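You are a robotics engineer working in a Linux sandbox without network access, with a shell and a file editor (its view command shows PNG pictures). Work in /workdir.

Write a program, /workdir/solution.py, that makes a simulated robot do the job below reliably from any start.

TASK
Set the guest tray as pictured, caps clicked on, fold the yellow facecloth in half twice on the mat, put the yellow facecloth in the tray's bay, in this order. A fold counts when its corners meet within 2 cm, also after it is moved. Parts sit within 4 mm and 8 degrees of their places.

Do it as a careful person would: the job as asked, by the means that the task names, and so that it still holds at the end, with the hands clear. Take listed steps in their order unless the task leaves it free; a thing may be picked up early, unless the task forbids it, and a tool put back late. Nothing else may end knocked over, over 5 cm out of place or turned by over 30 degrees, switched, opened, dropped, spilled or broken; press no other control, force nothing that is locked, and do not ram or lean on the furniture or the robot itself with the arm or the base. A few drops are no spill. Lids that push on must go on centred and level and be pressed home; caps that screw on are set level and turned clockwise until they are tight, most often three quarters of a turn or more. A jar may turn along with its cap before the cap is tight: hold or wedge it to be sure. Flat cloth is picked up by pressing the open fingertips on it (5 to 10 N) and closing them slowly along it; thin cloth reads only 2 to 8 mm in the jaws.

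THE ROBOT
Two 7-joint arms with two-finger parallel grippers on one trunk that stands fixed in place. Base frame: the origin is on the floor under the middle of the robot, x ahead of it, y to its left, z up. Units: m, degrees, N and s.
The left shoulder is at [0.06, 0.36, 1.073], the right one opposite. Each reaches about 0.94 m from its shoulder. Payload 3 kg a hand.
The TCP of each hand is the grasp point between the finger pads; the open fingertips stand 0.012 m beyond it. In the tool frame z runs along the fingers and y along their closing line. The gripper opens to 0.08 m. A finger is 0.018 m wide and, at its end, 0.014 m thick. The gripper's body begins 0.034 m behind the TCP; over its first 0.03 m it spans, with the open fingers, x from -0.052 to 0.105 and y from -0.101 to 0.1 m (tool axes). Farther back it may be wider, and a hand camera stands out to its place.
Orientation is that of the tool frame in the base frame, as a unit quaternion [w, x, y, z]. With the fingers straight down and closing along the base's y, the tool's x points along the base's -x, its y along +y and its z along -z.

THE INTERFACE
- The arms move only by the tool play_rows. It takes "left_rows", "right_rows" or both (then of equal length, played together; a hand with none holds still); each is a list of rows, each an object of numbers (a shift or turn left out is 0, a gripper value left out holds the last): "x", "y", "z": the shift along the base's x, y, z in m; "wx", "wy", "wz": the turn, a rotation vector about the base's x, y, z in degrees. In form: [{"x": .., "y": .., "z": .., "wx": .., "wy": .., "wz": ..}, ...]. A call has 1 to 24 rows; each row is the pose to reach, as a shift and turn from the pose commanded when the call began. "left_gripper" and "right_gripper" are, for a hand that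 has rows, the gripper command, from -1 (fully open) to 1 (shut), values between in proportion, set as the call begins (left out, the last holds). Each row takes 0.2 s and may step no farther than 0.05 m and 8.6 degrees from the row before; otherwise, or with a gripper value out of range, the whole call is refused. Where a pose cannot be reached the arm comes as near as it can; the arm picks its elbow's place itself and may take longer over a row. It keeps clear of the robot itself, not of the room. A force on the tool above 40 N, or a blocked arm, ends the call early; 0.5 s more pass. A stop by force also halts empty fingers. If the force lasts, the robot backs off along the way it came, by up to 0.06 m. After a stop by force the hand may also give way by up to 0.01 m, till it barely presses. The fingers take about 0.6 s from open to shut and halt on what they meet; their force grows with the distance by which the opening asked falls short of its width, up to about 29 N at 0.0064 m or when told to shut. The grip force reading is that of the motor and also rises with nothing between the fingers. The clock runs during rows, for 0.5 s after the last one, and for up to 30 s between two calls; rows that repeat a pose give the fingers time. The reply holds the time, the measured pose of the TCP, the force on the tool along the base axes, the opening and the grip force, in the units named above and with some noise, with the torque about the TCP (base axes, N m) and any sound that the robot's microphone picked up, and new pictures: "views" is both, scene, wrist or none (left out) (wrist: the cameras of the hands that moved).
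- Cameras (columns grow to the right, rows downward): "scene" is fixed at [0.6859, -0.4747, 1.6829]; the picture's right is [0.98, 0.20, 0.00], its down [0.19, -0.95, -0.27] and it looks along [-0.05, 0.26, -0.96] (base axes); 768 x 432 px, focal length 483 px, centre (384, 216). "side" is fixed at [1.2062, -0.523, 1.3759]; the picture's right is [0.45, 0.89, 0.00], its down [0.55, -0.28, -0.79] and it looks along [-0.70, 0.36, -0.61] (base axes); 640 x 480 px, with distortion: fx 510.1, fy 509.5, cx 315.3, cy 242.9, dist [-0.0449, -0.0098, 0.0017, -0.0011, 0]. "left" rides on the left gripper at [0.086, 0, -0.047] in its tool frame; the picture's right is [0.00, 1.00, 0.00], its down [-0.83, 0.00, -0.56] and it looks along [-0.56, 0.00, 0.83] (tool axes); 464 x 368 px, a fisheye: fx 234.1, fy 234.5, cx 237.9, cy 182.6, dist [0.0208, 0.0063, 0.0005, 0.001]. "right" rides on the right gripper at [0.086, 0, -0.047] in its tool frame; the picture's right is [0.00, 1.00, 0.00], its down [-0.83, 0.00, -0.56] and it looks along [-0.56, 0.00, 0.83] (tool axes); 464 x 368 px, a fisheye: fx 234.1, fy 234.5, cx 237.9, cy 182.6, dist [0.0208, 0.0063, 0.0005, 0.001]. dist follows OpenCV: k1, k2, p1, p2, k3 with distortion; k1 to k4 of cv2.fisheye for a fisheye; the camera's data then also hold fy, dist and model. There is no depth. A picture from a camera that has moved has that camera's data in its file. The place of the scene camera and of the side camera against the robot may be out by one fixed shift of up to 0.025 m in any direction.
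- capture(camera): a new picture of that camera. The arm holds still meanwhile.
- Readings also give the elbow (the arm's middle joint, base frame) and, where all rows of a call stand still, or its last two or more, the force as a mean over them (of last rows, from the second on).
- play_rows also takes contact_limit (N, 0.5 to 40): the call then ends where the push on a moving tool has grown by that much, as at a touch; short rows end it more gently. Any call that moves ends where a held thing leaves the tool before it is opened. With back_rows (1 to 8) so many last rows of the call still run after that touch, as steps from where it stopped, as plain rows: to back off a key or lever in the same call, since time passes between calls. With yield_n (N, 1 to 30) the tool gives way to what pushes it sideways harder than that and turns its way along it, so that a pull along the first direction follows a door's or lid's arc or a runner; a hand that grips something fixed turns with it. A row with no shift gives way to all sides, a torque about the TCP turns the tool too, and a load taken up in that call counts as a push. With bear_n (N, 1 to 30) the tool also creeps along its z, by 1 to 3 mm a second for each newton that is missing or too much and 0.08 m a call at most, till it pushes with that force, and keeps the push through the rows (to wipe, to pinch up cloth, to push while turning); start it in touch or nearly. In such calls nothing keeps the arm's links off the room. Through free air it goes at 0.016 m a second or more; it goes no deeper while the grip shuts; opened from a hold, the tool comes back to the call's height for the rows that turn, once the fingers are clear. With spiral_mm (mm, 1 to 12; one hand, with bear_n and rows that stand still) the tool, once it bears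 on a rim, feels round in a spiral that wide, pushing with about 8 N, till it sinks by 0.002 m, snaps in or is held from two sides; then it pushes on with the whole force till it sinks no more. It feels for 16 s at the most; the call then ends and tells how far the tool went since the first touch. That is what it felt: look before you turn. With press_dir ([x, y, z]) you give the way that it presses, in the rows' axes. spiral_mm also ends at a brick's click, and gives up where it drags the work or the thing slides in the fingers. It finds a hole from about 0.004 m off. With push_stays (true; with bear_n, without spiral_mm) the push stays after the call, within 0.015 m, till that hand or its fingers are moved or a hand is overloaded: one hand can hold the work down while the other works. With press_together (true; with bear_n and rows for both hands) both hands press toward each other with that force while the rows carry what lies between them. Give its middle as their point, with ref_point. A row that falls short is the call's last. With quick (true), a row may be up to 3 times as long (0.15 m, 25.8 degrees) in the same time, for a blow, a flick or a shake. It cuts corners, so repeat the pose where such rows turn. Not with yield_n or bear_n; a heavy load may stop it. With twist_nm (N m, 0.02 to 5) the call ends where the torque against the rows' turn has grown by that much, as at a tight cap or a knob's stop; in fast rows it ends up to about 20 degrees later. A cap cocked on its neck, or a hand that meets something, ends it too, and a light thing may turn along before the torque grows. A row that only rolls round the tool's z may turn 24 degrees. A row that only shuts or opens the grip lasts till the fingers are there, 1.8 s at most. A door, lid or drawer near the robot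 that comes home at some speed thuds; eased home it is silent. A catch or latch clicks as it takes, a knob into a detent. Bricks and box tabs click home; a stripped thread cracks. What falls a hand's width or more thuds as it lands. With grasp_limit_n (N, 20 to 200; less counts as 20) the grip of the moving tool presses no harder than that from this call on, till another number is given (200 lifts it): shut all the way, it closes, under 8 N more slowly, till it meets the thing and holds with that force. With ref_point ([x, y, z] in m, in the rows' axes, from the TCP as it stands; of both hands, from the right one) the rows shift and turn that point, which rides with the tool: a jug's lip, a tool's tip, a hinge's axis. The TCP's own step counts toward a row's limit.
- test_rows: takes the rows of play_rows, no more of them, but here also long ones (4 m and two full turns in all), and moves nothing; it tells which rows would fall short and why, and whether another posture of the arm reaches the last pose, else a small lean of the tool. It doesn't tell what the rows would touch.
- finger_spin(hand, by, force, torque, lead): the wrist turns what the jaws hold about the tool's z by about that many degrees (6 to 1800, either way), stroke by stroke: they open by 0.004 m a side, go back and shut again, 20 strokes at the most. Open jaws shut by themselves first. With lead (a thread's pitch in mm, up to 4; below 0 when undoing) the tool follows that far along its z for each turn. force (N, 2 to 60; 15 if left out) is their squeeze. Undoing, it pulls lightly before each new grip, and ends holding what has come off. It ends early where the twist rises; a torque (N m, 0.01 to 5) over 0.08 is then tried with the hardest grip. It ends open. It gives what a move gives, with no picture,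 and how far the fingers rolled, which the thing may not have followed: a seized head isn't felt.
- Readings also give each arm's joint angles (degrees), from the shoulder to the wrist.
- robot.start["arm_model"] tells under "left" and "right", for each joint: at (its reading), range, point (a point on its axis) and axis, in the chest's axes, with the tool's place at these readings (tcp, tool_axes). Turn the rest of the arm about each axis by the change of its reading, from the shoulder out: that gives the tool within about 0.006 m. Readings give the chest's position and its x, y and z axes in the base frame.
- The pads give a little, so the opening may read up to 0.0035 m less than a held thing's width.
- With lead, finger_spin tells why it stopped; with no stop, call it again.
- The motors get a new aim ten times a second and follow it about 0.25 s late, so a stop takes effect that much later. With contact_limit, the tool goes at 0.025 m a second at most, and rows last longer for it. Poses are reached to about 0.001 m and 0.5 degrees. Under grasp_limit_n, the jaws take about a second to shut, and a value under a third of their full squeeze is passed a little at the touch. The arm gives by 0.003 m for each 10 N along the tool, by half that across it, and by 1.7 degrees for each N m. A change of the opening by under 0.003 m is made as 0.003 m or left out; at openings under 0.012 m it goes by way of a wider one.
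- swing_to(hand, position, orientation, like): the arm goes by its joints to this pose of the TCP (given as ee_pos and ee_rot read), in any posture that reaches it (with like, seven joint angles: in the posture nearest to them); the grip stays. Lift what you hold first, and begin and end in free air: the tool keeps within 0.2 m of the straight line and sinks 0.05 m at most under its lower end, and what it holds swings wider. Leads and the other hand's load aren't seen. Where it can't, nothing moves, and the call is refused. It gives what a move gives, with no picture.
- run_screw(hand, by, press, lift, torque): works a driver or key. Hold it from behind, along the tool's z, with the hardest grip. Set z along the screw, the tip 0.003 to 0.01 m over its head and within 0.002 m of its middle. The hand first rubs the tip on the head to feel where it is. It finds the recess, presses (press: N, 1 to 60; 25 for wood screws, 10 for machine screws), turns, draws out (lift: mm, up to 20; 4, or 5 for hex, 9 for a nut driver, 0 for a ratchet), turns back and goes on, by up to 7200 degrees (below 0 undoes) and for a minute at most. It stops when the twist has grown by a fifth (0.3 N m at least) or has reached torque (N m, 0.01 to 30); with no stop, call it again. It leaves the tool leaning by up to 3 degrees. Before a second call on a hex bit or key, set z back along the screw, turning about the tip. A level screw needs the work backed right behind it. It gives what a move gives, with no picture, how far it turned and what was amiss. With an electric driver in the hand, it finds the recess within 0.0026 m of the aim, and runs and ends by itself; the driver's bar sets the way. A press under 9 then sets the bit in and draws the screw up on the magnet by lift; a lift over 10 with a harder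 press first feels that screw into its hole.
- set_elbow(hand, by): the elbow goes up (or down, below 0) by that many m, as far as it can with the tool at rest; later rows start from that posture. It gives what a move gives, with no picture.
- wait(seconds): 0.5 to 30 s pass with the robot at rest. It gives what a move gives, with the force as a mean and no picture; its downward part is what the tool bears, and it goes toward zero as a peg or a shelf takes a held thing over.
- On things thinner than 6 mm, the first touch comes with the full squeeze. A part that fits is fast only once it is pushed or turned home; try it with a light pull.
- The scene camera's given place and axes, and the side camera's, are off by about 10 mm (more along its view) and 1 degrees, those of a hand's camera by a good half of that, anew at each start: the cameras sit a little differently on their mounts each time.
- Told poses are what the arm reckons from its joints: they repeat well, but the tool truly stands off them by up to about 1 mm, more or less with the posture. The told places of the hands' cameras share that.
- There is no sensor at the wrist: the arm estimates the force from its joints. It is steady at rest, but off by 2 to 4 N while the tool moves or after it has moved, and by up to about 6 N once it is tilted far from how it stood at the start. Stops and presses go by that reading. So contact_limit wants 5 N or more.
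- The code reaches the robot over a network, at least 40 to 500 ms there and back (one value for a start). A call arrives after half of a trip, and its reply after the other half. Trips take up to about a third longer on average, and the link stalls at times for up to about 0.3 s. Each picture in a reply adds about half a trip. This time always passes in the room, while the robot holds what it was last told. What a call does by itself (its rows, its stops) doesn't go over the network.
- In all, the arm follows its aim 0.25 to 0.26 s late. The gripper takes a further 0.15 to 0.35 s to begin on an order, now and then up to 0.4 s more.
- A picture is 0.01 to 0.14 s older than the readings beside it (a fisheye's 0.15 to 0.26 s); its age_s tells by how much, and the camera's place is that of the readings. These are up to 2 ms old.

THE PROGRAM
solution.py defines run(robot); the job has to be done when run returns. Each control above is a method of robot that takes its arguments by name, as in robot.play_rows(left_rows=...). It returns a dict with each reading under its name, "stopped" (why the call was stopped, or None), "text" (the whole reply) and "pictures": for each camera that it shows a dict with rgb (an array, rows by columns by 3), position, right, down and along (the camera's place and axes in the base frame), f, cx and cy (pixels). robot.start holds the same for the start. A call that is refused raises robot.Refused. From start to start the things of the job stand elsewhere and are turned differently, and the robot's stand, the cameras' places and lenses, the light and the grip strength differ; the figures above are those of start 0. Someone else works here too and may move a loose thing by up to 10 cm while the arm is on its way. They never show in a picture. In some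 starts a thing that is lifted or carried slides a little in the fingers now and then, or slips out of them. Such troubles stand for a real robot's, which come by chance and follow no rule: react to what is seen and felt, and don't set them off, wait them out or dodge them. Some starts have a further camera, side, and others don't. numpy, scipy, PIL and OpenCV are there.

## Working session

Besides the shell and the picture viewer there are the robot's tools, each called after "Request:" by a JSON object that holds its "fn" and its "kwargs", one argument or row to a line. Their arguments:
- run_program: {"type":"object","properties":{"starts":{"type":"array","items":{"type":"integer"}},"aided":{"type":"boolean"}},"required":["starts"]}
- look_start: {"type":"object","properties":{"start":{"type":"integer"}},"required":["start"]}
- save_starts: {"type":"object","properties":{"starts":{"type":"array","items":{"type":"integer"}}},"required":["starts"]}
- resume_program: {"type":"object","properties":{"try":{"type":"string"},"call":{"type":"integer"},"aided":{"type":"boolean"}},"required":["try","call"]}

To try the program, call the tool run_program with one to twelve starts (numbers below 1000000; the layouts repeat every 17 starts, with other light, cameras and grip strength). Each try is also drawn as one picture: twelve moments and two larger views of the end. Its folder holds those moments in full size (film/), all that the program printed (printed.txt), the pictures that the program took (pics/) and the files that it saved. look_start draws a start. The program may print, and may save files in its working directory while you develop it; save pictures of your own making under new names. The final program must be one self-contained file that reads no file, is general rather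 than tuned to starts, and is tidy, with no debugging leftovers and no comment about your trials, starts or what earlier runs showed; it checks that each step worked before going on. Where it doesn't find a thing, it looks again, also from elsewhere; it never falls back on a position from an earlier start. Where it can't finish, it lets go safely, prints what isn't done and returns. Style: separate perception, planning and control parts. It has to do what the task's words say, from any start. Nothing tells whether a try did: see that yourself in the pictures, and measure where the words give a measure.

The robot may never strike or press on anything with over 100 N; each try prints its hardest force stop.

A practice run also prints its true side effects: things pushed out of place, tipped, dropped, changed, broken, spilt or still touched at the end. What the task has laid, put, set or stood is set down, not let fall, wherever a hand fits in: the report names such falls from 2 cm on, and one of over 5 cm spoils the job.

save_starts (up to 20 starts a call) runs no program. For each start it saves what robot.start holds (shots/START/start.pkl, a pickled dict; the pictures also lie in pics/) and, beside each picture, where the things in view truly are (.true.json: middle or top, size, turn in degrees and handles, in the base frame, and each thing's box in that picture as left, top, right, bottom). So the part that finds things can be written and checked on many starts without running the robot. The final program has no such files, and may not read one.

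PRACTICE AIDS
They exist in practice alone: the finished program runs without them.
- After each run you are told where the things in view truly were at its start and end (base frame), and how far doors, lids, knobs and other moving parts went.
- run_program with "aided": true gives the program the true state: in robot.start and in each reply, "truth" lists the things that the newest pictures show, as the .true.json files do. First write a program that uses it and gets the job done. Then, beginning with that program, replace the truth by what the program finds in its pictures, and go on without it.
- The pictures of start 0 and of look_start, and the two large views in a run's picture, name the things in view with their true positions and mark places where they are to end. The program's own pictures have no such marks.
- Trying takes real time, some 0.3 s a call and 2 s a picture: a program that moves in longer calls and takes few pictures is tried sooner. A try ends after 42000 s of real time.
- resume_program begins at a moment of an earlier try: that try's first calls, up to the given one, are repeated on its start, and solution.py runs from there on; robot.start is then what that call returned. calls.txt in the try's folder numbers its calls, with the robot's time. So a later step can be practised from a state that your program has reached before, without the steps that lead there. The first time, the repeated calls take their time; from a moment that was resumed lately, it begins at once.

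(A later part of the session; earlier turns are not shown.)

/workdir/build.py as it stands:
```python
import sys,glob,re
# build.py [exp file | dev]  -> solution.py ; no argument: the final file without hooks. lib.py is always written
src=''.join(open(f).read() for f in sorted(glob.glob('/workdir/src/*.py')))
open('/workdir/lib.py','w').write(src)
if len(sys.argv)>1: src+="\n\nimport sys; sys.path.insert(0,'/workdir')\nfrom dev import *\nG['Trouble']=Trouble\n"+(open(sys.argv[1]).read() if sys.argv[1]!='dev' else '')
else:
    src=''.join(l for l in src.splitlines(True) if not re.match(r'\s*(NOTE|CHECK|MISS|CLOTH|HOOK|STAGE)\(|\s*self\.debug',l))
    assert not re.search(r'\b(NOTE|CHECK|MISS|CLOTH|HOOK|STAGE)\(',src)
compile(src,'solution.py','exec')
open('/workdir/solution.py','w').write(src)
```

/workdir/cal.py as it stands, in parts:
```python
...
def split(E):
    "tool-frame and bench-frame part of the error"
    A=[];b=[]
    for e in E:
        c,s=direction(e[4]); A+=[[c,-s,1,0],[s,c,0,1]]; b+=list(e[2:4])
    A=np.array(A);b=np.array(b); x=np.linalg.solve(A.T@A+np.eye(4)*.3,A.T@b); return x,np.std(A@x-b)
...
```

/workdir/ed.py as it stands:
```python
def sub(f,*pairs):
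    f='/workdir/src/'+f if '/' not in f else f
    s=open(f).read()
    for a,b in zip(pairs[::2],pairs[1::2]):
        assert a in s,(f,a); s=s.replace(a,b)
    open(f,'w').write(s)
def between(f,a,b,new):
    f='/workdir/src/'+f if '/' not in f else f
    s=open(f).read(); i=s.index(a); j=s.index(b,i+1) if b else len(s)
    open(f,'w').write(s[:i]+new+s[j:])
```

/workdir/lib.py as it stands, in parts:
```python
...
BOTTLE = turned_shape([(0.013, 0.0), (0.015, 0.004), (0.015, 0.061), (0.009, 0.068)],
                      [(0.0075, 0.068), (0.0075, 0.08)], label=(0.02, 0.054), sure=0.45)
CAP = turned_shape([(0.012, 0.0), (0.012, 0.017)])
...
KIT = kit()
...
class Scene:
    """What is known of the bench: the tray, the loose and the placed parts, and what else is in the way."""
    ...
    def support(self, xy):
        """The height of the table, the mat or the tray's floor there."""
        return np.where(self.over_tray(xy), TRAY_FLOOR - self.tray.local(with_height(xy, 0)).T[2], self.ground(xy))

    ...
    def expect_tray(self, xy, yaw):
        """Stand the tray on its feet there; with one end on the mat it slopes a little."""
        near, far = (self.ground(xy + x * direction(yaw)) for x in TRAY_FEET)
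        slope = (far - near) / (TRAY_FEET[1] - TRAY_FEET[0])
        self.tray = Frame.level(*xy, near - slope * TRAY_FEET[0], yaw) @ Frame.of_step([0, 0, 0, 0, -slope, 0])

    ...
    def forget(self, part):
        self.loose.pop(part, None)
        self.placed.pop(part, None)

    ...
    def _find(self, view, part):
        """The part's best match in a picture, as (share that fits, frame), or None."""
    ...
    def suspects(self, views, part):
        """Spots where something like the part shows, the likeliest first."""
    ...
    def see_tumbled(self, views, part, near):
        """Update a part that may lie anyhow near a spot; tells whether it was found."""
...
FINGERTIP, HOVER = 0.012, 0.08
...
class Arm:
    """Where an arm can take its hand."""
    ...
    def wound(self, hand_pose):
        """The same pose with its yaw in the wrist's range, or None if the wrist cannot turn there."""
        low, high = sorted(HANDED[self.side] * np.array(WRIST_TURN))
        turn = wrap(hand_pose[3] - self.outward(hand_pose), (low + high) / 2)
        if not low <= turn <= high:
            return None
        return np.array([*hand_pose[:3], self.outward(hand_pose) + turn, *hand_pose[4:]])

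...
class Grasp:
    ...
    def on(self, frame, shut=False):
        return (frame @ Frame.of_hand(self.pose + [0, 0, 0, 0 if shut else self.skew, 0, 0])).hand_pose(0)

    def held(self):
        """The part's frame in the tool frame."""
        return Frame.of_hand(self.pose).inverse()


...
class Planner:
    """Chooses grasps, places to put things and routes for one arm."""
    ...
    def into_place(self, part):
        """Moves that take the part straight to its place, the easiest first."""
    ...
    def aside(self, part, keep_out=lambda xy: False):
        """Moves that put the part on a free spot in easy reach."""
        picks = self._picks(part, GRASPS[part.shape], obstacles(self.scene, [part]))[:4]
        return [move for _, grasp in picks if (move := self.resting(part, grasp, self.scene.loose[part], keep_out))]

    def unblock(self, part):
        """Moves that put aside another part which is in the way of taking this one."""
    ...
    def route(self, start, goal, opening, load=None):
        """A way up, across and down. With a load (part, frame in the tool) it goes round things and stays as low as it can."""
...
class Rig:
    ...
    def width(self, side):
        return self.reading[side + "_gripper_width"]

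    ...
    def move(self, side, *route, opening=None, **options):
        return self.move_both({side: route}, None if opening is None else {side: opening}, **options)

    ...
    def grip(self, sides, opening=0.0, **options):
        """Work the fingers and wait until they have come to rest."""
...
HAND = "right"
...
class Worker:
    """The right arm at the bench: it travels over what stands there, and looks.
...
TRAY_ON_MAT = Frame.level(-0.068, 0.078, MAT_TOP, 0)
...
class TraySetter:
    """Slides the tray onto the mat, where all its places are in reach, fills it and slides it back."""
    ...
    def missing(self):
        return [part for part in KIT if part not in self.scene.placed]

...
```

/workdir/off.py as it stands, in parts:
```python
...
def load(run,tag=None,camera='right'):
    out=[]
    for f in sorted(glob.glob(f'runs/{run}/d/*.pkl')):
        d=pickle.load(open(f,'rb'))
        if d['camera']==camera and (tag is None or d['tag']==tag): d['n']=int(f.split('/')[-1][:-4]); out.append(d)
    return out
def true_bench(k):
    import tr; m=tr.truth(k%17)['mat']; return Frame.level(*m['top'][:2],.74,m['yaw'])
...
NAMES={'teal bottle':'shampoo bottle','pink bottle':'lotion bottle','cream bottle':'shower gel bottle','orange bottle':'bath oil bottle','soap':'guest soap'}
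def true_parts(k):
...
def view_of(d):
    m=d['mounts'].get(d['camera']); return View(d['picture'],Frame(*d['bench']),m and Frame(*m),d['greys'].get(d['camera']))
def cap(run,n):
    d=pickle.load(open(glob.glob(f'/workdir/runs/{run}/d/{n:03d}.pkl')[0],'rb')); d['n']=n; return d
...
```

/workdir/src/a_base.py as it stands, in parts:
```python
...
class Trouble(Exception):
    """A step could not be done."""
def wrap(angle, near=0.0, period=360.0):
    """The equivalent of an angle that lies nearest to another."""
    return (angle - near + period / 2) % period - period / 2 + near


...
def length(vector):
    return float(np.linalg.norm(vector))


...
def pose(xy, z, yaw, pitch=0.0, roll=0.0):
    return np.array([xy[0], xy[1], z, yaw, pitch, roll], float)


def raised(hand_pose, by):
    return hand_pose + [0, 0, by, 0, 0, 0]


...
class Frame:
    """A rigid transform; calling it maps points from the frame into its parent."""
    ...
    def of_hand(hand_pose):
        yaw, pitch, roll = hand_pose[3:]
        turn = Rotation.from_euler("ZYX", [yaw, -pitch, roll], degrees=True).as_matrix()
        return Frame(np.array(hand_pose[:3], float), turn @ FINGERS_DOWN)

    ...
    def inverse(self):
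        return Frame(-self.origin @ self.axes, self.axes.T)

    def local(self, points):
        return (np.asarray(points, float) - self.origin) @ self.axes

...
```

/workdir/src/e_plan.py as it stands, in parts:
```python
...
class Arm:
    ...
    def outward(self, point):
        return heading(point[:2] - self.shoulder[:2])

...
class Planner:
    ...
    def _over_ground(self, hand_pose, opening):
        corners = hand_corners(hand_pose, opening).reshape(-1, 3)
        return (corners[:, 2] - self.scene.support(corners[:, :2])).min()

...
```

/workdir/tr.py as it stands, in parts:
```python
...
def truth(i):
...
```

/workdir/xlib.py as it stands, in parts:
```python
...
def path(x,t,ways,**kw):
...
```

```bash
cd /workdir && python build.py dev && cat > smoke.py <<'EOF'
from off import *
import time,pickle
for k in [int(a) for a in sys.argv[1:]] or (0,3,9):
    st=pickle.load(open(f'shots/{k}/start.pkl','rb')); b=true_bench(k)
    chest=Frame(np.array(st['chest position']),np.array(st['chest axes']).T); arm=Arm(b.local(chest(st['arm_model']['right']['point'][0])))
    s=Scene(); s.expect_tray(TRAY_ON_MAT.xy,0); s.loose=true_parts(k); P=Planner(s,arm)
    now=pose((.1,0),.2,45); out=[]; t0=time.time()
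    for part in KIT:
        for a in range(4):
            mv=P.into_place(part) or P.aside(part) or P.unblock(part)
            if not mv: out.append(part.name+':NONE'); break
            m=mv[0]; g=arm.wound(m.grasp.on(s.loose[m.part]))
            r1=P.route(now,raised(g,HOVER),m.grasp.opening); s.forget(m.part); load=(m.part,m.grasp.held())
            e=arm.wound(m.grasp.on(m.goal,True)); r2=P.route(g,raised(e,.03),m.grasp.width,load)
            L=sum(length((b_-a_)[:3]) for a_,b_ in zip([g]+r2,r2))
            out.append('%s%s n%d/%d z%.0f L%.0f/%.0f'%(m.part.name[:1]+m.part.name.split()[-1][:2],'' if m.final else '~',len(r1),len(r2),1000*(max(p[2] for p in r2)-g[2]),100*L,100*length((e-g)[:2])))
            if m.final: s.placed[m.part]=s.tray.inverse()@m.goal
            else: s.loose[m.part]=m.goal
            now=raised(e,.15)
            if part in s.placed: break
    print(k,'%.0fs'%(time.time()-t0),' | '.join(out),flush=True)
EOF
./py smoke.py 0 3 9
```

```text
0 4s tbo n7/15 z43 L30/27 | pbo n11/17 z43 L36/31 | cbo n9/14 z43 L28/24 | obo n10/13 z43 L26/18 | tca n10/17 z108 L37/32 | pca n13/18 z108 L40/32 | cca n10/15 z108 L31/25 | oca n10/15 z108 L33/24 | cpo~ n11/7 z30 L11/9 | sdi~ n21/13 z38 L29/23 | sdi n17/13 z39 L29/22 | sre~ n14/16 z36 L37/26 | sre n16/15 z48 L23/19 | sso n16/17 z55 L38/34 | cpo n10/11 z38 L24/21 | pli n9/13 z77 L30/25
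3 4s tbo n12/15 z43 L32/27 | pbo n14/23 z43 L51/42 | cbo n14/15 z43 L30/26 | obo n13/14 z43 L27/18 | tca n15/21 z108 L49/40 | pca n16/18 z108 L38/32 | cca n11/15 z108 L33/27 | oca n11/18 z108 L43/30 | sdi n13/22 z39 L51/45 | sre n15/27 z48 L60/49 | sso n13/22 z55 L49/40 | cpo n11/14 z38 L29/26 | pli n9/14 z77 L32/27
9 4s tbo n14/15 z43 L31/25 | pbo n11/17 z43 L37/33 | cbo n13/15 z43 L27/23 | obo n13/14 z43 L29/24 | tca n13/17 z108 L36/30 | pca n12/19 z108 L41/34 | cca n12/18 z108 L40/34 | oca n14/22 z108 L51/39 | sdi n13/22 z62 L54/44 | sre n15/25 z48 L57/49 | sso~ n12/5 z30 L8/6 | sso n14/21 z55 L50/43 | cpo n12/14 z38 L30/27 | pli n9/13 z77 L30/25/workdir/lib.py:1270: UserWarning: Gimbal lock detected. Setting third angle to zero since it is not possible to uniquely determine all angles.
  hand_pose = grasp.on(frame)
```

```bash
cd /workdir && ./py - <<'EOF'
from ed import *
sub('e_plan.py','''            hand_pose = grasp.on(frame)
            if Frame.of_hand(hand_pose).tilt < 132 or self._over_ground(hand_pose, grasp.opening) < 0.0003:
                continue
''','''            if (frame @ Frame.of_hand(grasp.pose)).tilt < 132 or self._over_ground(hand_pose := grasp.on(frame), grasp.opening) < 0.0003:
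                continue
''')
EOF
python build.py dev; cat > smoke2.py <<'EOF'
from off import *
import time,pickle
P_={p.name:p for p in KIT}
rng=np.random.default_rng(0)
for k in (0,3,9):
    st=pickle.load(open(f'shots/{k}/start.pkl','rb')); b=true_bench(k)
    chest=Frame(np.array(st['chest position']),np.array(st['chest axes']).T); arm=Arm(b.local(chest(st['arm_model']['right']['point'][0])))
    for name,tilt in (('teal bottle',90),('teal cap',90),('teal cap',180),('cotton pot',90),('cotton pot',180),('pot lid',180)):
        out=[];t0=time.time()
        for trial in range(8):
            s=Scene(); s.expect_tray(TRAY_ON_MAT.xy,0); s.loose=true_parts(k); P=Planner(s,arm); part=P_[name]
            xy=np.array([(.24,.03),(.05,-.06),(-.06,.08),(.36,.06)][trial%4]); way=rng.uniform(0,360)
            A=Rotation.from_euler('ZY',[way,tilt],degrees=True).as_matrix(); f=Frame(np.zeros(3),A); sk=f(part.shape.skin)
            f.origin=np.array([*xy-sk.mean(0)[:2],s.support(xy)-sk[:,2].min()]); s.loose[part]=f
            mv=P.into_place(part) or P.aside(part) or P.unblock(part)
            w=wrap(way-arm.outward(xy))
            out.append('%d:'%w+('NONE' if not mv else '%s%d>%d'%('' if mv[0].part is part else 'o',mv[0].grasp.pose[4],mv[0].goal.tilt)))
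        print(k,name,tilt,'%.0fs'%(time.time()-t0),' '.join(out),flush=True)
EOF
./py smoke2.py
```

```text
0 teal bottle 90 8s -151:NONE 78:90>89 -28:NONE -13:NONE -88:o0>0 -49:90>89 175:-70>0 -117:o0>0
0 teal cap 90 20s 174:NONE -41:90>89 -109:NONE -18:o0>0 -72:o0>0 -6:o0>0 -140:NONE 43:NONE
0 teal cap 180 3s -70:o0>0 176:NONE 64:NONE 132:NONE -10:NONE 26:NONE -161:NONE -146:NONE
0 cotton pot 90 5s -159:o0>0 119:o0>0 -44:-70>10 -26:NONE -133:o0>0 -144:-70>10 -155:-70>10 120:NONE
0 cotton pot 180 0s 27:NONE -118:NONE 146:NONE 91:NONE 154:NONE -58:NONE -66:NONE 109:NONE
0 pot lid 180 0s -175:NONE 97:NONE 170:NONE 101:NONE 120:NONE -58:NONE 38:NONE -155:NONE
3 teal bottle 90 2s -22:o0>0 -126:o0>0 -160:-70>0 39:90>89 -97:o0>0 -45:90>89 37:90>89 7:-90>9
3 teal cap 90 3s 108:o0>0 -139:o0>0 0:-70>25 -28:-70>24 92:o0>0 4:o0>0 -51:-80>32 162:90>89
3 teal cap 180 3s 54:o0>0 175:-160>100 -11:NONE -67:NONE 78:o0>0 -28:-160>100 142:NONE -73:NONE
3 cotton pot 90 2s 105:o0>0 -83:90>89 96:-70>10 106:-80>18 170:o0>0 -68:90>89 -102:-70>10 118:-70>10
3 cotton pot 180 0s -140:NONE 112:NONE 106:NONE -123:NONE 96:NONE -162:NONE 172:NONE -71:NONE
3 pot lid 180 0s -11:NONE -164:NONE -109:NONE -58:NONE -47:NONE -115:NONE -90:NONE -62:NONE
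9 teal bottle 90 4s -4:-70>0 -80:NONE -124:-70>0 -115:o0>0 114:o0>0 12:NONE -156:-70>0 -79:o0>0
9 teal cap 90 7s 37:o0>0 123:NONE 74:90>89 -76:NONE -43:o0>0 -167:NONE 136:NONE -41:o0>0
9 teal cap 180 2s -159:o0>0 -65:NONE -171:NONE 132:o0>0 -83:o0>0 -47:NONE -141:NONE -27:o0>0
9 cotton pot 90 1s 65:o0>0 83:-70>10 -96:-70>10 150:90>89 34:o0>0 15:-80>18 -125:-70>10 29:90>89
9 cotton pot 180 0s -13:NONE 32:NONE 126:NONE 147:NONE -126:NONE 130:NONE 19:NONE 96:NONE
9 pot lid 180 0s -123:NONE 154:NONE -99:NONE 81:NONE 140:NONE 142:NONE -139:NONE 0:NONE
```

```bash
cd /workdir && cat > smoke3.py <<'EOF'
from off import *
import time
lib.NOTE=print
P_={p.name:p for p in KIT}
for run,ns,name in (('038_start21',(191,),'soap dish'),('038_start20',(86,),'pink bottle'),('038_start10',(178,),'soap dish')):
    import os
    N=sorted(int(os.path.basename(f)[:-4]) for f in glob.glob(f'runs/{run}/d/*.pkl')); N=[n for n in N if n>=ns[0]][:3]
    D=[cap(run,n) for n in N]; V=[view_of(d) for d in D]; bench=Frame(*D[0]['bench'])
    s=Scene(); s.expect_tray(TRAY_ON_MAT.xy,0)
    for t in D[0]['truth']:
        if t.get('tilt',0)>5: print(run,N,t['name'],bench.local(t['centre']),t['tilt'],t['yaw']-bench.yaw); tn=t['name']
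    name={v:k for k,v in NAMES.items()}.get(tn,tn); part=P_[name]
    t0=time.time(); sp=s.suspects(V[:1],part); print(' suspects',np.round(sp,3).tolist(),time.time()-t0)
    print(' ',s.see_tumbled(V,part,sp[0]),time.time()-t0, part in s.loose and s.loose[part]([0,0,part.shape.height/2]).round(3).tolist())
EOF
./py smoke3.py
```

```text
Traceback (most recent call last):
  File "/workdir/smoke3.py", line 12, in <module>
    name={v:k for k,v in NAMES.items()}.get(tn,tn); part=P_[name]
                                            ^^
NameError: name 'tn' is not defined. Did you mean: 't'?
```

```bash
cd /workdir && cat > smoke3.py <<'EOF'
from off import *
import time,os
lib.NOTE=print
P_={p.name:p for p in KIT}
for run,n0,name in (('038_start21',191,'soap dish'),('038_start20',86,None),('038_start10',178,'soap dish')):
    N=sorted(int(os.path.basename(f)[:-4]) for f in glob.glob(f'runs/{run}/d/*.pkl')); N=[n for n in N if n>=n0][:3]
    D=[cap(run,n) for n in N]; V=[view_of(d) for d in D]; bench=Frame(*D[0]['bench'])
    name=name or D[0]['tag'].split(' ',1)[1]; part=P_[name]
    s=Scene(); s.expect_tray(TRAY_ON_MAT.xy,0)
    for d in D:
      for t in d['truth']:
        if t['name']==NAMES.get(name,name): print(run,d['n'],t['name'],bench.local(t['centre']).round(3).tolist(),t.get('tilt'),t['yaw']-bench.yaw)
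    t0=time.time(); sp=s.suspects(V[:1],part); print(' suspects',np.round(sp,3).tolist(),time.time()-t0)
    print(' ',s.see_tumbled(V,part,sp[0]),time.time()-t0, part in s.loose and s.loose[part]([0,0,part.shape.height/2]).round(3).tolist())
EOF
./py smoke3.py
```

```text
038_start21 191 soap dish [0.15, 0.046, 0.031] 1 -31.11153465703997
038_start21 193 soap dish [0.15, 0.046, 0.031] 1 -31.11153465703997
038_start21 195 soap dish [0.15, 0.046, 0.031] 1 -31.11153465703997
 suspects [[0.15, 0.046], [0.342, -0.05]] 0.12694668769836426
M tumbled soap dish 0.7 [0.15 0.05 0.02] 1
  True 0.39948582649230957 [0.15, 0.045, 0.032]
038_start20 86 shampoo bottle [0.222, -0.018, 0.015] 90 2.234456221448987
038_start20 88 shampoo bottle [0.222, -0.018, 0.015] 90 2.234456221448987
038_start20 90 shampoo bottle [0.222, -0.018, 0.015] 90 2.234456221448987
 suspects [[0.224, -0.046]] 0.029782772064208984
M tumbled teal bottle 0.93 [ 0.23 -0.06  0.02] 92
  True 0.5787773132324219 [0.224, -0.02, 0.016]
038_start10 178 soap dish [0.452, -0.052, 0.035] 58 31.908082659878346
038_start10 180 soap dish [0.452, -0.052, 0.035] 58 31.908082659878346
038_start10 182 soap dish [0.452, -0.052, 0.035] 58 31.908082659878346
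 suspects [[0.238, 0.176], [0.434, 0.162], [0.156, -0.114], [0.128, 0.182], [0.586, 0.046]] 0.13329553604125977
M tumbled soap dish 0.36 [0.18 0.14 0.01] 11
  False 0.42067480087280273 False
```

```bash
cd /workdir && cat > exp/drop.py <<'EOF'
G['stop']='tray'
import traceback,dev
_go=Worker.go; _find=Worker.find; _set=TraySetter.set_part
def truth_of(part,near):
    R=G['R']; b=G['rig'].bench
    t=min(R.caps,key=lambda x:np.linalg.norm(b.local(x['centre'])[:2]-near)-(x.get('tilt',0)>20)) if part.name.endswith('cap') else R.truth[dev.TN.get(part.name,part.name)]
    return (b.local(t['centre'])*1000).round().astype(int).tolist(),t.get('tilt')
def go(self,goal,opening=None):
    rng=G.setdefault('rng',np.random.default_rng(int(abs(self.rig.bench.origin[0])*1e7))); done=G.setdefault('done',set())
    if self.load and self.load[0] not in done:
        part=self.load[0]; done.add(part)
        if rng.random()<(.25 if part.shape in (BOTTLE,CAP) else .5):
            w=self.arm.wound(goal); route=self.planner.route(self.pose,goal if w is None else w,self.rig.width(HAND),self.load)
            k=rng.integers(1,len(route)-1); self.rig.move(HAND,*route[:k],step=.028)
            log('> M INJECT',part.name,(self.pose[:3]*1000).round().astype(int).tolist())
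            self.rig.move(HAND,*route[k:k+3],step=.028,opening=min(self.rig.width(HAND)+.012,.08)); self.rig.grip([HAND],0.08)
            return 'left the tool'
    return _go(self,goal,opening)
def find(self,part,near=None):
    r=_find(self,part,near); f=self.scene.loose.get(part)
    log('> M find',r and ((f([0,0,part.shape.height/2])*1000).round().astype(int).tolist(),round(f.tilt)),'true',*truth_of(part,f.xy if r else self.pose[:2] if near is None else near),'#%d'%G['R'].n)
    return r
def set_part(self,part):
    try: _set(self,part)
    except Exception: log('> M CRASH',traceback.format_exc()[-900:])
Worker.go=go; Worker.find=find; TraySetter.set_part=set_part
def fill_tray(self):
    for part in KIT:
        if part not in self.scene.placed and (part.base is None or part.base in self.scene.placed): self.set_part(part)
    raise Trouble('dev stop; missing '+', '.join(p.name for p in self.missing()))
TraySetter.fill_tray=fill_tray
EOF
python build.py exp/drop.py
```

```text
(no output)
```

Request:
{"fn": "run_program", "kwargs": {
  "starts": [0,1,3,8,9,11,6,4],
  "aided": true
}}

```text
start 0: the program ran to its end; ended at 794 s after 333 calls; force stops 1, the hardest at 40 N; side effects: none; picture: runs/039_start0/film.png
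truly, at the start (base frame, m): soap dish middle [0.908, -0.235, 0.749], turned -1.0 degrees; soap rest middle [0.868, -0.304, 0.746], turned 9.0 degrees; guest soap middle [0.785, -0.288, 0.749], turned 75.0 degrees; cotton pot middle [0.824, -0.214, 0.763], turned -2.0 degrees; pot lid middle [0.716, -0.33, 0.749], turned -91.0 degrees; shampoo bottle middle [0.661, -0.209, 0.78], turned 4.0 degrees; lotion bottle middle [0.709, -0.258, 0.78], turned 7.0 degrees; shower gel bottle middle [0.71, -0.208, 0.78], turned 11.0 degrees; bath oil bottle middle [0.597, -0.219, 0.78], turned -13.0 degrees; bottle cap middle [0.565, -0.337, 0.748], turned 169.0 degrees; bottle cap middle [0.66, -0.311, 0.748], turned 43.0 degrees; bottle cap middle [0.614, -0.274, 0.748], turned -103.0 degrees; bottle cap middle [0.665, -0.265, 0.748], turned 0.0 degrees; yellow facecloth middle [0.431, -0.164, 0.771], its own corners [[0.386, -0.255, 0.753], [0.436, -0.189, 0.746], [0.484, -0.079, 0.812], [0.371, -0.232, 0.766]], 22% lying open; mat top [0.415, -0.164, 0.743], turned 0.0 degrees; tray's bay top [0.685, -0.084, 0.748], turned 0.0 degrees
truly, at the end (base frame, m): soap dish middle [0.476, -0.128, 0.759], turned -1.0 degrees; soap rest middle [0.475, -0.128, 0.76], turned -1.0 degrees; guest soap middle [0.476, -0.129, 0.775], turned 179.0 degrees; cotton pot middle [0.56, -0.128, 0.772], turned 56.0 degrees; pot lid middle [0.56, -0.128, 0.797], turned -49.0 degrees; shampoo bottle middle [0.452, -0.038, 0.79], turned 80.0 degrees; lotion bottle middle [0.493, -0.038, 0.79], turned -54.0 degrees; shower gel bottle middle [0.534, -0.039, 0.789], turned -51.0 degrees; bath oil bottle middle [0.575, -0.039, 0.789], turned -72.0 degrees; bottle cap middle [0.453, -0.038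, 0.827], turned 155.0 degrees; bottle cap middle [0.494, -0.038, 0.826], turned -24.0 degrees; bottle cap middle [0.535, -0.039, 0.826], turned -135.0 degrees; bottle cap middle [0.575, -0.039, 0.826], turned -30.0 degrees; yellow facecloth middle [0.407, -0.277, 0.77], its own corners [[0.319, -0.304, 0.755], [0.408, -0.281, 0.745], [0.5, -0.36, 0.744], [0.321, -0.257, 0.757]], 25% lying open; mat top [0.415, -0.164, 0.743], turned 0.0 degrees; tray's bay top [0.343, -0.088, 0.751], turned 0.0 degrees
Stopped: dev stop; missing .
Not done: set the tray; fold the facecloth and put it in the bay.

start 1: the program ran to its end; ended at 205 s after 86 calls; force stops 0; side effects: none; picture: runs/039_start1/film.png
truly, at the start (base frame, m): soap dish middle [0.916, -0.172, 0.749], turned -9.0 degrees; soap rest middle [0.934, -0.256, 0.746], turned -64.0 degrees; guest soap middle [0.855, -0.261, 0.749], turned 109.0 degrees; cotton pot middle [0.837, -0.192, 0.763], turned 2.0 degrees; pot lid middle [0.76, -0.238, 0.749], turned 2.0 degrees; shampoo bottle middle [0.662, -0.165, 0.78], turned 179.0 degrees; lotion bottle middle [0.717, -0.167, 0.78], turned 4.0 degrees; shower gel bottle middle [0.766, -0.16, 0.78], turned -1.0 degrees; bath oil bottle middle [0.61, -0.183, 0.78], turned -10.0 degrees; bottle cap middle [0.611, -0.236, 0.748], turned -6.0 degrees; bottle cap middle [0.612, -0.289, 0.748], turned 44.0 degrees; bottle cap middle [0.661, -0.263, 0.748], turned 104.0 degrees; bottle cap middle [0.676, -0.216, 0.748], turned -1.0 degrees; yellow facecloth middle [0.384, -0.094, 0.77], its own corners [[0.31, -0.173, 0.752], [0.38, -0.127, 0.746], [0.474, -0.008, 0.764], [0.31, -0.131, 0.767]], 23% lying open; mat top [0.415, -0.114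, 0.743], turned 0.0 degrees; tray's bay top [0.685, -0.034, 0.748], turned 0.0 degrees
truly, at the end (base frame, m): soap dish middle [0.916, -0.172, 0.749], turned -9.0 degrees; soap rest middle [0.934, -0.256, 0.746], turned -64.0 degrees; guest soap middle [0.855, -0.261, 0.749], turned 109.0 degrees; cotton pot middle [0.837, -0.192, 0.763], turned 2.0 degrees; pot lid middle [0.76, -0.238, 0.749], turned 2.0 degrees; shampoo bottle middle [0.662, -0.165, 0.78], turned 179.0 degrees; lotion bottle middle [0.717, -0.167, 0.78], turned 4.0 degrees; shower gel bottle middle [0.766, -0.16, 0.78], turned -1.0 degrees; bath oil bottle middle [0.611, -0.183, 0.78], turned -10.0 degrees; bottle cap middle [0.611, -0.236, 0.748], turned -6.0 degrees; bottle cap middle [0.612, -0.289, 0.748], turned 44.0 degrees; bottle cap middle [0.661, -0.263, 0.748], turned 104.0 degrees; bottle cap middle [0.676, -0.216, 0.748], turned -1.0 degrees; yellow facecloth middle [0.465, -0.186, 0.758], its own corners [[0.326, -0.253, 0.746], [0.383, -0.166, 0.746], [0.546, -0.117, 0.76], [0.496, -0.105, 0.747]], 42% lying open; mat top [0.415, -0.114, 0.743], turned 0.0 degrees; tray's bay top [0.685, -0.034, 0.748], turned 0.0 degrees
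Stopped: the cloth could not be cleared out of the tray's way.
Not done: set the tray; fold the facecloth and put it in the bay.

start 3: the program ran to its end; ended at 698 s after 339 calls; force stops 0; side effects: none; picture: runs/039_start3/film.png
truly, at the start (base frame, m): soap dish middle [0.785, -0.522, 0.749], turned -44.0 degrees; soap rest middle [0.737, -0.594, 0.746], turned -69.0 degrees; guest soap middle [0.668, -0.521, 0.749], turned -111.0 degrees; cotton pot middle [0.701, -0.444, 0.763], turned -42.0 degrees; pot lid middle [0.615, -0.469, 0.749], turned -46.0 degrees; shampoo bottle middle [0.57, -0.332, 0.78], turned -26.0 degrees; lotion bottle middle [0.578, -0.514, 0.78], turned 15.0 degrees; shower gel bottle middle [0.625, -0.381, 0.78], turned 12.0 degrees; bath oil bottle middle [0.543, -0.278, 0.78], turned 112.0 degrees; bottle cap middle [0.546, -0.464, 0.748], turned 38.0 degrees; bottle cap middle [0.556, -0.409, 0.748], turned 10.0 degrees; bottle cap middle [0.523, -0.371, 0.748], turned 15.0 degrees; bottle cap middle [0.453, -0.363, 0.748], turned -175.0 degrees; yellow facecloth middle [0.491, -0.085, 0.767], its own corners [[0.397, -0.123, 0.752], [0.478, -0.105, 0.746], [0.609, -0.163, 0.757], [0.404, -0.081, 0.766]], 29% lying open; mat top [0.46, -0.126, 0.743], turned -45.0 degrees; tray's bay top [0.708, -0.26, 0.748], turned -45.0 degrees
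truly, at the end (base frame, m): soap dish middle [0.532, -0.146, 0.759], turned 136.0 degrees; soap rest middle [0.531, -0.146, 0.76], turned -44.0 degrees; guest soap middle [0.533, -0.147, 0.775], turned -44.0 degrees; cotton pot middle [0.592, -0.205, 0.772], turned 17.0 degrees; pot lid middle [0.593, -0.205, 0.797], turned -18.0 degrees; shampoo bottle middle [0.579, -0.065, 0.79], turned -40.0 degrees; lotion bottle middle [0.608, -0.094, 0.789], turned 151.0 degrees; shower gel bottle middle [0.637, -0.123, 0.789], turned 103.0 degrees; bath oil bottle middle [0.905, -0.494, 0.755], turned -48.0 degrees; bottle cap middle [0.579, -0.065, 0.827], turned 116.0 degrees; bottle cap middle [0.609, -0.094, 0.826], turned 116.0 degrees; bottle cap middle [0.637, -0.123, 0.826], turned 75.0 degrees; bottle cap middle [0.453, -0.363, 0.748], turned -175.0 degrees; yellow facecloth middle [0.344, -0.187, 0.769], its own corners [[0.355, -0.131, 0.746], [0.324, -0.2, 0.746], [0.284, -0.296, 0.731], [0.288, -0.159, 0.786]], 25% lying open; mat top [0.46, -0.126, 0.743], turned -45.0 degrees; tray's bay top [0.466, -0.023, 0.751], turned -45.0 degrees
Stopped: dev stop; missing orange bottle, orange cap.
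Not done: set the tray; fold the facecloth and put it in the bay.

start 8: the program ran to its end; ended at 730 s after 371 calls; force stops 0; side effects: none; picture: runs/039_start8/film.png
truly, at the start (base frame, m): soap dish middle [0.907, -0.134, 0.749], turned -1.0 degrees; soap rest middle [0.908, -0.224, 0.746], turned -84.0 degrees; guest soap middle [0.831, -0.225, 0.749], turned 119.0 degrees; cotton pot middle [0.804, -0.12, 0.763], turned 24.0 degrees; pot lid middle [0.732, -0.173, 0.749], turned 171.0 degrees; shampoo bottle middle [0.645, -0.113, 0.78], turned 8.0 degrees; lotion bottle middle [0.742, -0.108, 0.78], turned 13.0 degrees; shower gel bottle middle [0.741, -0.242, 0.78], turned -7.0 degrees; bath oil bottle middle [0.595, -0.103, 0.78], turned 1.0 degrees; bottle cap middle [0.583, -0.243, 0.748], turned 132.0 degrees; bottle cap middle [0.668, -0.178, 0.748], turned -15.0 degrees; bottle cap middle [0.584, -0.17, 0.748], turned 151.0 degrees; bottle cap middle [0.67, -0.232, 0.748], turned -81.0 degrees; yellow facecloth middle [0.386, -0.041, 0.765], its own corners [[0.3, -0.092, 0.752], [0.378, -0.061, 0.746], [0.521, -0.095, 0.764], [0.295, -0.06, 0.759]], 31% lying open; mat top [0.415, -0.064, 0.743], turned 0.0 degrees; tray's bay top [0.685, 0.016, 0.748], turned 0.0 degrees
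truly, at the end (base frame, m): soap dish middle [0.48, -0.026, 0.759], turned -1.0 degrees; soap rest middle [0.48, -0.027, 0.76], turned -1.0 degrees; guest soap middle [0.48, -0.026, 0.775], turned 180.0 degrees; cotton pot middle [0.564, -0.026, 0.772], turned -16.0 degrees; pot lid middle [0.565, -0.026, 0.797], turned 178.0 degrees; shampoo bottle middle [0.456, 0.064, 0.79], turned 69.0 degrees; lotion bottle middle [0.497, 0.064, 0.789], turned 163.0 degrees; shower gel bottle middle [0.539, 0.064, 0.789], turned -68.0 degrees; bath oil bottle middle [0.579, 0.064, 0.789], turned -75.0 degrees; bottle cap middle [0.456, 0.064, 0.827], turned -135.0 degrees; bottle cap middle [0.497, 0.064, 0.826], turned -49.0 degrees; bottle cap middle [0.539, 0.064, 0.826], turned 51.0 degrees; bottle cap middle [0.579, 0.064, 0.826], turned -113.0 degrees; yellow facecloth middle [0.373, -0.164, 0.767], its own corners [[0.307, -0.219, 0.748], [0.369, -0.196, 0.745], [0.493, -0.192, 0.746], [0.285, -0.174, 0.748]], 24% lying open; mat top [0.415, -0.064, 0.743], turned 0.0 degrees; tray's bay top [0.347, 0.015, 0.751], turned 0.0 degrees
Stopped: dev stop; missing .
Not done: set the tray; fold the facecloth and put it in the bay.

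start 9: the program ran to its end; ended at 2652 s after 1320 calls; force stops 1, the hardest at 40 N; side effects: none; picture: runs/039_start9/film.png
truly, at the start (base frame, m): soap dish middle [0.819, -0.462, 0.749], turned -41.0 degrees; soap rest middle [0.785, -0.536, 0.746], turned -25.0 degrees; guest soap middle [0.726, -0.433, 0.749], turned 52.0 degrees; cotton pot middle [0.785, -0.378, 0.763], turned -48.0 degrees; pot lid middle [0.67, -0.383, 0.749], turned -51.0 degrees; shampoo bottle middle [0.653, -0.245, 0.78], turned -59.0 degrees; lotion bottle middle [0.612, -0.344, 0.78], turned -114.0 degrees; shower gel bottle middle [0.699, -0.278, 0.78], turned -42.0 degrees; bath oil bottle middle [0.658, -0.312, 0.78], turned -54.0 degrees; bottle cap middle [0.58, -0.289, 0.748], turned -26.0 degrees; bottle cap middle [0.523, -0.321, 0.748], turned -112.0 degrees; bottle cap middle [0.562, -0.364, 0.748], turned -154.0 degrees; bottle cap middle [0.683, -0.472, 0.748], turned 129.0 degrees; yellow facecloth middle [0.478, -0.055, 0.765], its own corners [[0.387, -0.092, 0.755], [0.467, -0.075, 0.746], [0.606, -0.125, 0.758], [0.385, -0.063, 0.759]], 32% lying open; mat top [0.531, -0.056, 0.743], turned -45.0 degrees; tray's bay top [0.778, -0.19, 0.748], turned -45.0 degrees
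truly, at the end (base frame, m): soap dish middle [0.605, -0.074, 0.759], turned -45.0 degrees; soap rest middle [0.618, -0.093, 0.775], turned 4.0 degrees; guest soap middle [0.598, -0.081, 0.784], turned 140.0 degrees; cotton pot middle [0.665, -0.135, 0.772], turned -108.0 degrees; pot lid middle [0.665, -0.135, 0.797], turned 94.0 degrees; shampoo bottle middle [0.652, 0.006, 0.79], turned -89.0 degrees; lotion bottle middle [0.68, -0.024, 0.789], turned 21.0 degrees; shower gel bottle middle [0.71, -0.052, 0.789], turned 35.0 degrees; bath oil bottle middle [0.739, -0.081, 0.789], turned 37.0 degrees; bottle cap middle [0.652, 0.006, 0.827], turned 7.0 degrees; bottle cap middle [0.68, -0.024, 0.826], turned -92.0 degrees; bottle cap middle [0.71, -0.052, 0.826], turned -90.0 degrees; bottle cap middle [0.739, -0.081, 0.826], turned -154.0 degrees; yellow facecloth middle [0.433, -0.095, 0.767], its own corners [[0.346, -0.08, 0.751], [0.406, -0.115, 0.746], [0.498, -0.203, 0.746], [0.365, -0.04, 0.75]], 26% lying open; mat top [0.531, -0.056, 0.743], turned -45.0 degrees; tray's bay top [0.539, 0.047, 0.751], turned -45.0 degrees
Stopped: dev stop; missing cream cap, soap rest, soap.
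Not done: set the tray; fold the facecloth and put it in the bay.

start 11: the program ran to its end; ended at 1176 s after 458 calls; force stops 0; side effects: none; picture: runs/039_start11/film.png
truly, at the start (base frame, m): soap dish middle [0.851, -0.455, 0.749], turned -37.0 degrees; soap rest middle [0.797, -0.507, 0.746], turned -47.0 degrees; guest soap middle [0.683, -0.457, 0.749], turned 61.0 degrees; cotton pot middle [0.756, -0.42, 0.763], turned -57.0 degrees; pot lid middle [0.637, -0.379, 0.749], turned -46.0 degrees; shampoo bottle middle [0.665, -0.256, 0.78], turned -45.0 degrees; lotion bottle middle [0.798, -0.611, 0.78], turned 15.0 degrees; shower gel bottle middle [0.569, -0.34, 0.78], turned -176.0 degrees; bath oil bottle middle [0.629, -0.209, 0.78], turned -49.0 degrees; bottle cap middle [0.716, -0.359, 0.748], turned -64.0 degrees; bottle cap middle [0.603, -0.293, 0.748], turned -65.0 degrees; bottle cap middle [0.513, -0.286, 0.748], turned 51.0 degrees; bottle cap middle [0.7, -0.286, 0.748], turned 129.0 degrees; yellow facecloth middle [0.555, -0.036, 0.767], its own corners [[0.457, -0.011, 0.753], [0.535, -0.047, 0.746], [0.598, -0.161, 0.779], [0.483, 0.016, 0.757]], 27% lying open; mat top [0.531, -0.056, 0.743], turned -45.0 degrees; tray's bay top [0.778, -0.19, 0.748], turned -45.0 degrees
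truly, at the end (base frame, m): soap dish middle [0.607, -0.074, 0.759], turned -44.0 degrees; soap rest middle [0.608, -0.074, 0.76], turned -45.0 degrees; guest soap middle [0.607, -0.074, 0.775], turned 137.0 degrees; cotton pot middle [0.667, -0.132, 0.772], turned -57.0 degrees; pot lid middle [0.667, -0.132, 0.797], turned -33.0 degrees; shampoo bottle middle [0.649, -0.047, 0.764], turned -108.0 degrees; lotion bottle middle [0.682, -0.021, 0.789], turned 63.0 degrees; shower gel bottle middle [0.71, -0.049, 0.789], turned -85.0 degrees; bath oil bottle middle [0.74, -0.078, 0.789], turned 26.0 degrees; bottle cap middle [0.716, -0.359, 0.748], turned -64.0 degrees; bottle cap middle [0.682, -0.021, 0.826], turned -16.0 degrees; bottle cap middle [0.711, -0.05, 0.826], turned 94.0 degrees; bottle cap middle [0.741, -0.078, 0.826], turned -176.0 degrees; yellow facecloth middle [0.441, -0.098, 0.767], its own corners [[0.35, -0.066, 0.771], [0.429, -0.103, 0.745], [0.433, -0.204, 0.791], [0.393, -0.028, 0.748]], 26% lying open; mat top [0.531, -0.056, 0.743], turned -45.0 degrees; tray's bay top [0.539, 0.048, 0.751], turned -44.0 degrees
Stopped: dev stop; missing teal bottle, teal cap.
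Not done: set the tray; fold the facecloth and put it in the bay.

start 6: the program ran to its end; ended at 737 s after 365 calls; force stops 0; side effects: none; picture: runs/039_start6/film.png
truly, at the start (base frame, m): soap dish middle [0.778, -0.537, 0.749], turned -50.0 degrees; soap rest middle [0.718, -0.573, 0.746], turned -50.0 degrees; guest soap middle [0.639, -0.544, 0.749], turned -153.0 degrees; cotton pot middle [0.639, -0.454, 0.763], turned -47.0 degrees; pot lid middle [0.578, -0.481, 0.749], turned -44.0 degrees; shampoo bottle middle [0.569, -0.298, 0.78], turned -43.0 degrees; lotion bottle middle [0.495, -0.389, 0.78], turned 110.0 degrees; shower gel bottle middle [0.717, -0.461, 0.78], turned 113.0 degrees; bath oil bottle middle [0.611, -0.343, 0.78], turned -127.0 degrees; bottle cap middle [0.412, -0.349, 0.748], turned -36.0 degrees; bottle cap middle [0.555, -0.433, 0.748], turned 37.0 degrees; bottle cap middle [0.544, -0.349, 0.748], turned -26.0 degrees; bottle cap middle [0.673, -0.413, 0.748], turned 31.0 degrees; yellow facecloth middle [0.51, -0.127, 0.768], its own corners [[0.41, -0.138, 0.753], [0.494, -0.141, 0.746], [0.622, -0.227, 0.767], [0.418, -0.107, 0.77]], 30% lying open; mat top [0.46, -0.126, 0.743], turned -45.0 degrees; tray's bay top [0.708, -0.26, 0.748], turned -45.0 degrees
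truly, at the end (base frame, m): soap dish middle [0.533, -0.145, 0.759], turned -46.0 degrees; soap rest middle [0.533, -0.146, 0.76], turned -47.0 degrees; guest soap middle [0.532, -0.146, 0.775], turned -47.0 degrees; cotton pot middle [0.59, -0.204, 0.772], turned -32.0 degrees; pot lid middle [0.59, -0.203, 0.797], turned -18.0 degrees; shampoo bottle middle [0.58, -0.064, 0.79], turned -32.0 degrees; lotion bottle middle [0.608, -0.094, 0.789], turned -160.0 degrees; shower gel bottle middle [0.636, -0.123, 0.789], turned -144.0 degrees; bath oil bottle middle [0.665, -0.152, 0.789], turned -36.0 degrees; bottle cap middle [0.58, -0.064, 0.827], turned 27.0 degrees; bottle cap middle [0.608, -0.094, 0.826], turned 173.0 degrees; bottle cap middle [0.618, -0.164, 0.758], turned 23.0 degrees; bottle cap middle [0.665, -0.153, 0.826], turned 109.0 degrees; yellow facecloth middle [0.368, -0.173, 0.768], its own corners [[0.287, -0.177, 0.746], [0.343, -0.184, 0.746], [0.429, -0.288, 0.748], [0.315, -0.115, 0.752]], 25% lying open; mat top [0.46, -0.126, 0.743], turned -45.0 degrees; tray's bay top [0.467, -0.022, 0.751], turned -46.0 degrees
Stopped: dev stop; missing cream cap.
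Not done: set the tray; fold the facecloth and put it in the bay.

start 4: the program ran to its end; ended at 674 s after 341 calls; force stops 1, the hardest at 40 N; side effects: none; picture: runs/039_start4/film.png
truly, at the start (base frame, m): soap dish middle [0.915, -0.174, 0.749], turned 0.0 degrees; soap rest middle [0.908, -0.259, 0.746], turned 119.0 degrees; guest soap middle [0.837, -0.248, 0.749], turned 80.0 degrees; cotton pot middle [0.768, -0.168, 0.763], turned 1.0 degrees; pot lid middle [0.737, -0.237, 0.749], turned 9.0 degrees; shampoo bottle middle [0.645, -0.156, 0.78], turned 2.0 degrees; lotion bottle middle [0.572, -0.298, 0.78], turned 113.0 degrees; shower gel bottle middle [0.604, -0.216, 0.78], turned -120.0 degrees; bath oil bottle middle [0.582, -0.156, 0.78], turned -2.0 degrees; bottle cap middle [0.698, -0.166, 0.748], turned 46.0 degrees; bottle cap middle [0.668, -0.249, 0.748], turned -61.0 degrees; bottle cap middle [0.757, -0.306, 0.748], turned 89.0 degrees; bottle cap middle [0.713, -0.296, 0.748], turned 23.0 degrees; yellow facecloth middle [0.404, -0.079, 0.766], its own corners [[0.369, -0.172, 0.752], [0.412, -0.103, 0.746], [0.541, -0.04, 0.76], [0.342, -0.142, 0.765]], 29% lying open; mat top [0.415, -0.114, 0.743], turned 0.0 degrees; tray's bay top [0.685, -0.034, 0.748], turned 0.0 degrees
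truly, at the end (base frame, m): soap dish middle [0.479, -0.077, 0.759], turned 0.0 degrees; soap rest middle [0.48, -0.077, 0.76], turned 180.0 degrees; guest soap middle [0.48, -0.077, 0.775], turned 0.0 degrees; cotton pot middle [0.559, -0.076, 0.777], turned 50.0 degrees; pot lid middle [0.739, -0.234, 0.749], turned 7.0 degrees; shampoo bottle middle [0.43, 0.033, 0.782], turned 66.0 degrees; lotion bottle middle [0.497, 0.013, 0.789], turned 68.0 degrees; shower gel bottle middle [0.537, 0.013, 0.789], turned 179.0 degrees; bath oil bottle middle [0.577, 0.014, 0.789], turned -61.0 degrees; bottle cap middle [0.698, -0.166, 0.748], turned 46.0 degrees; bottle cap middle [0.497, 0.013, 0.826], turned -76.0 degrees; bottle cap middle [0.537, 0.013, 0.826], turned -2.0 degrees; bottle cap middle [0.578, 0.014, 0.826], turned 10.0 degrees; yellow facecloth middle [0.403, -0.242, 0.763], its own corners [[0.321, -0.161, 0.754], [0.382, -0.261, 0.746], [0.408, -0.368, 0.71], [0.344, -0.238, 0.778]], 31% lying open; mat top [0.415, -0.114, 0.743], turned 0.0 degrees; tray's bay top [0.346, -0.036, 0.751], turned 0.0 degrees
Stopped: dev stop; missing teal bottle, teal cap, cotton pot, pot lid.
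Not done: set the tray; fold the facecloth and put it in the bay.
```

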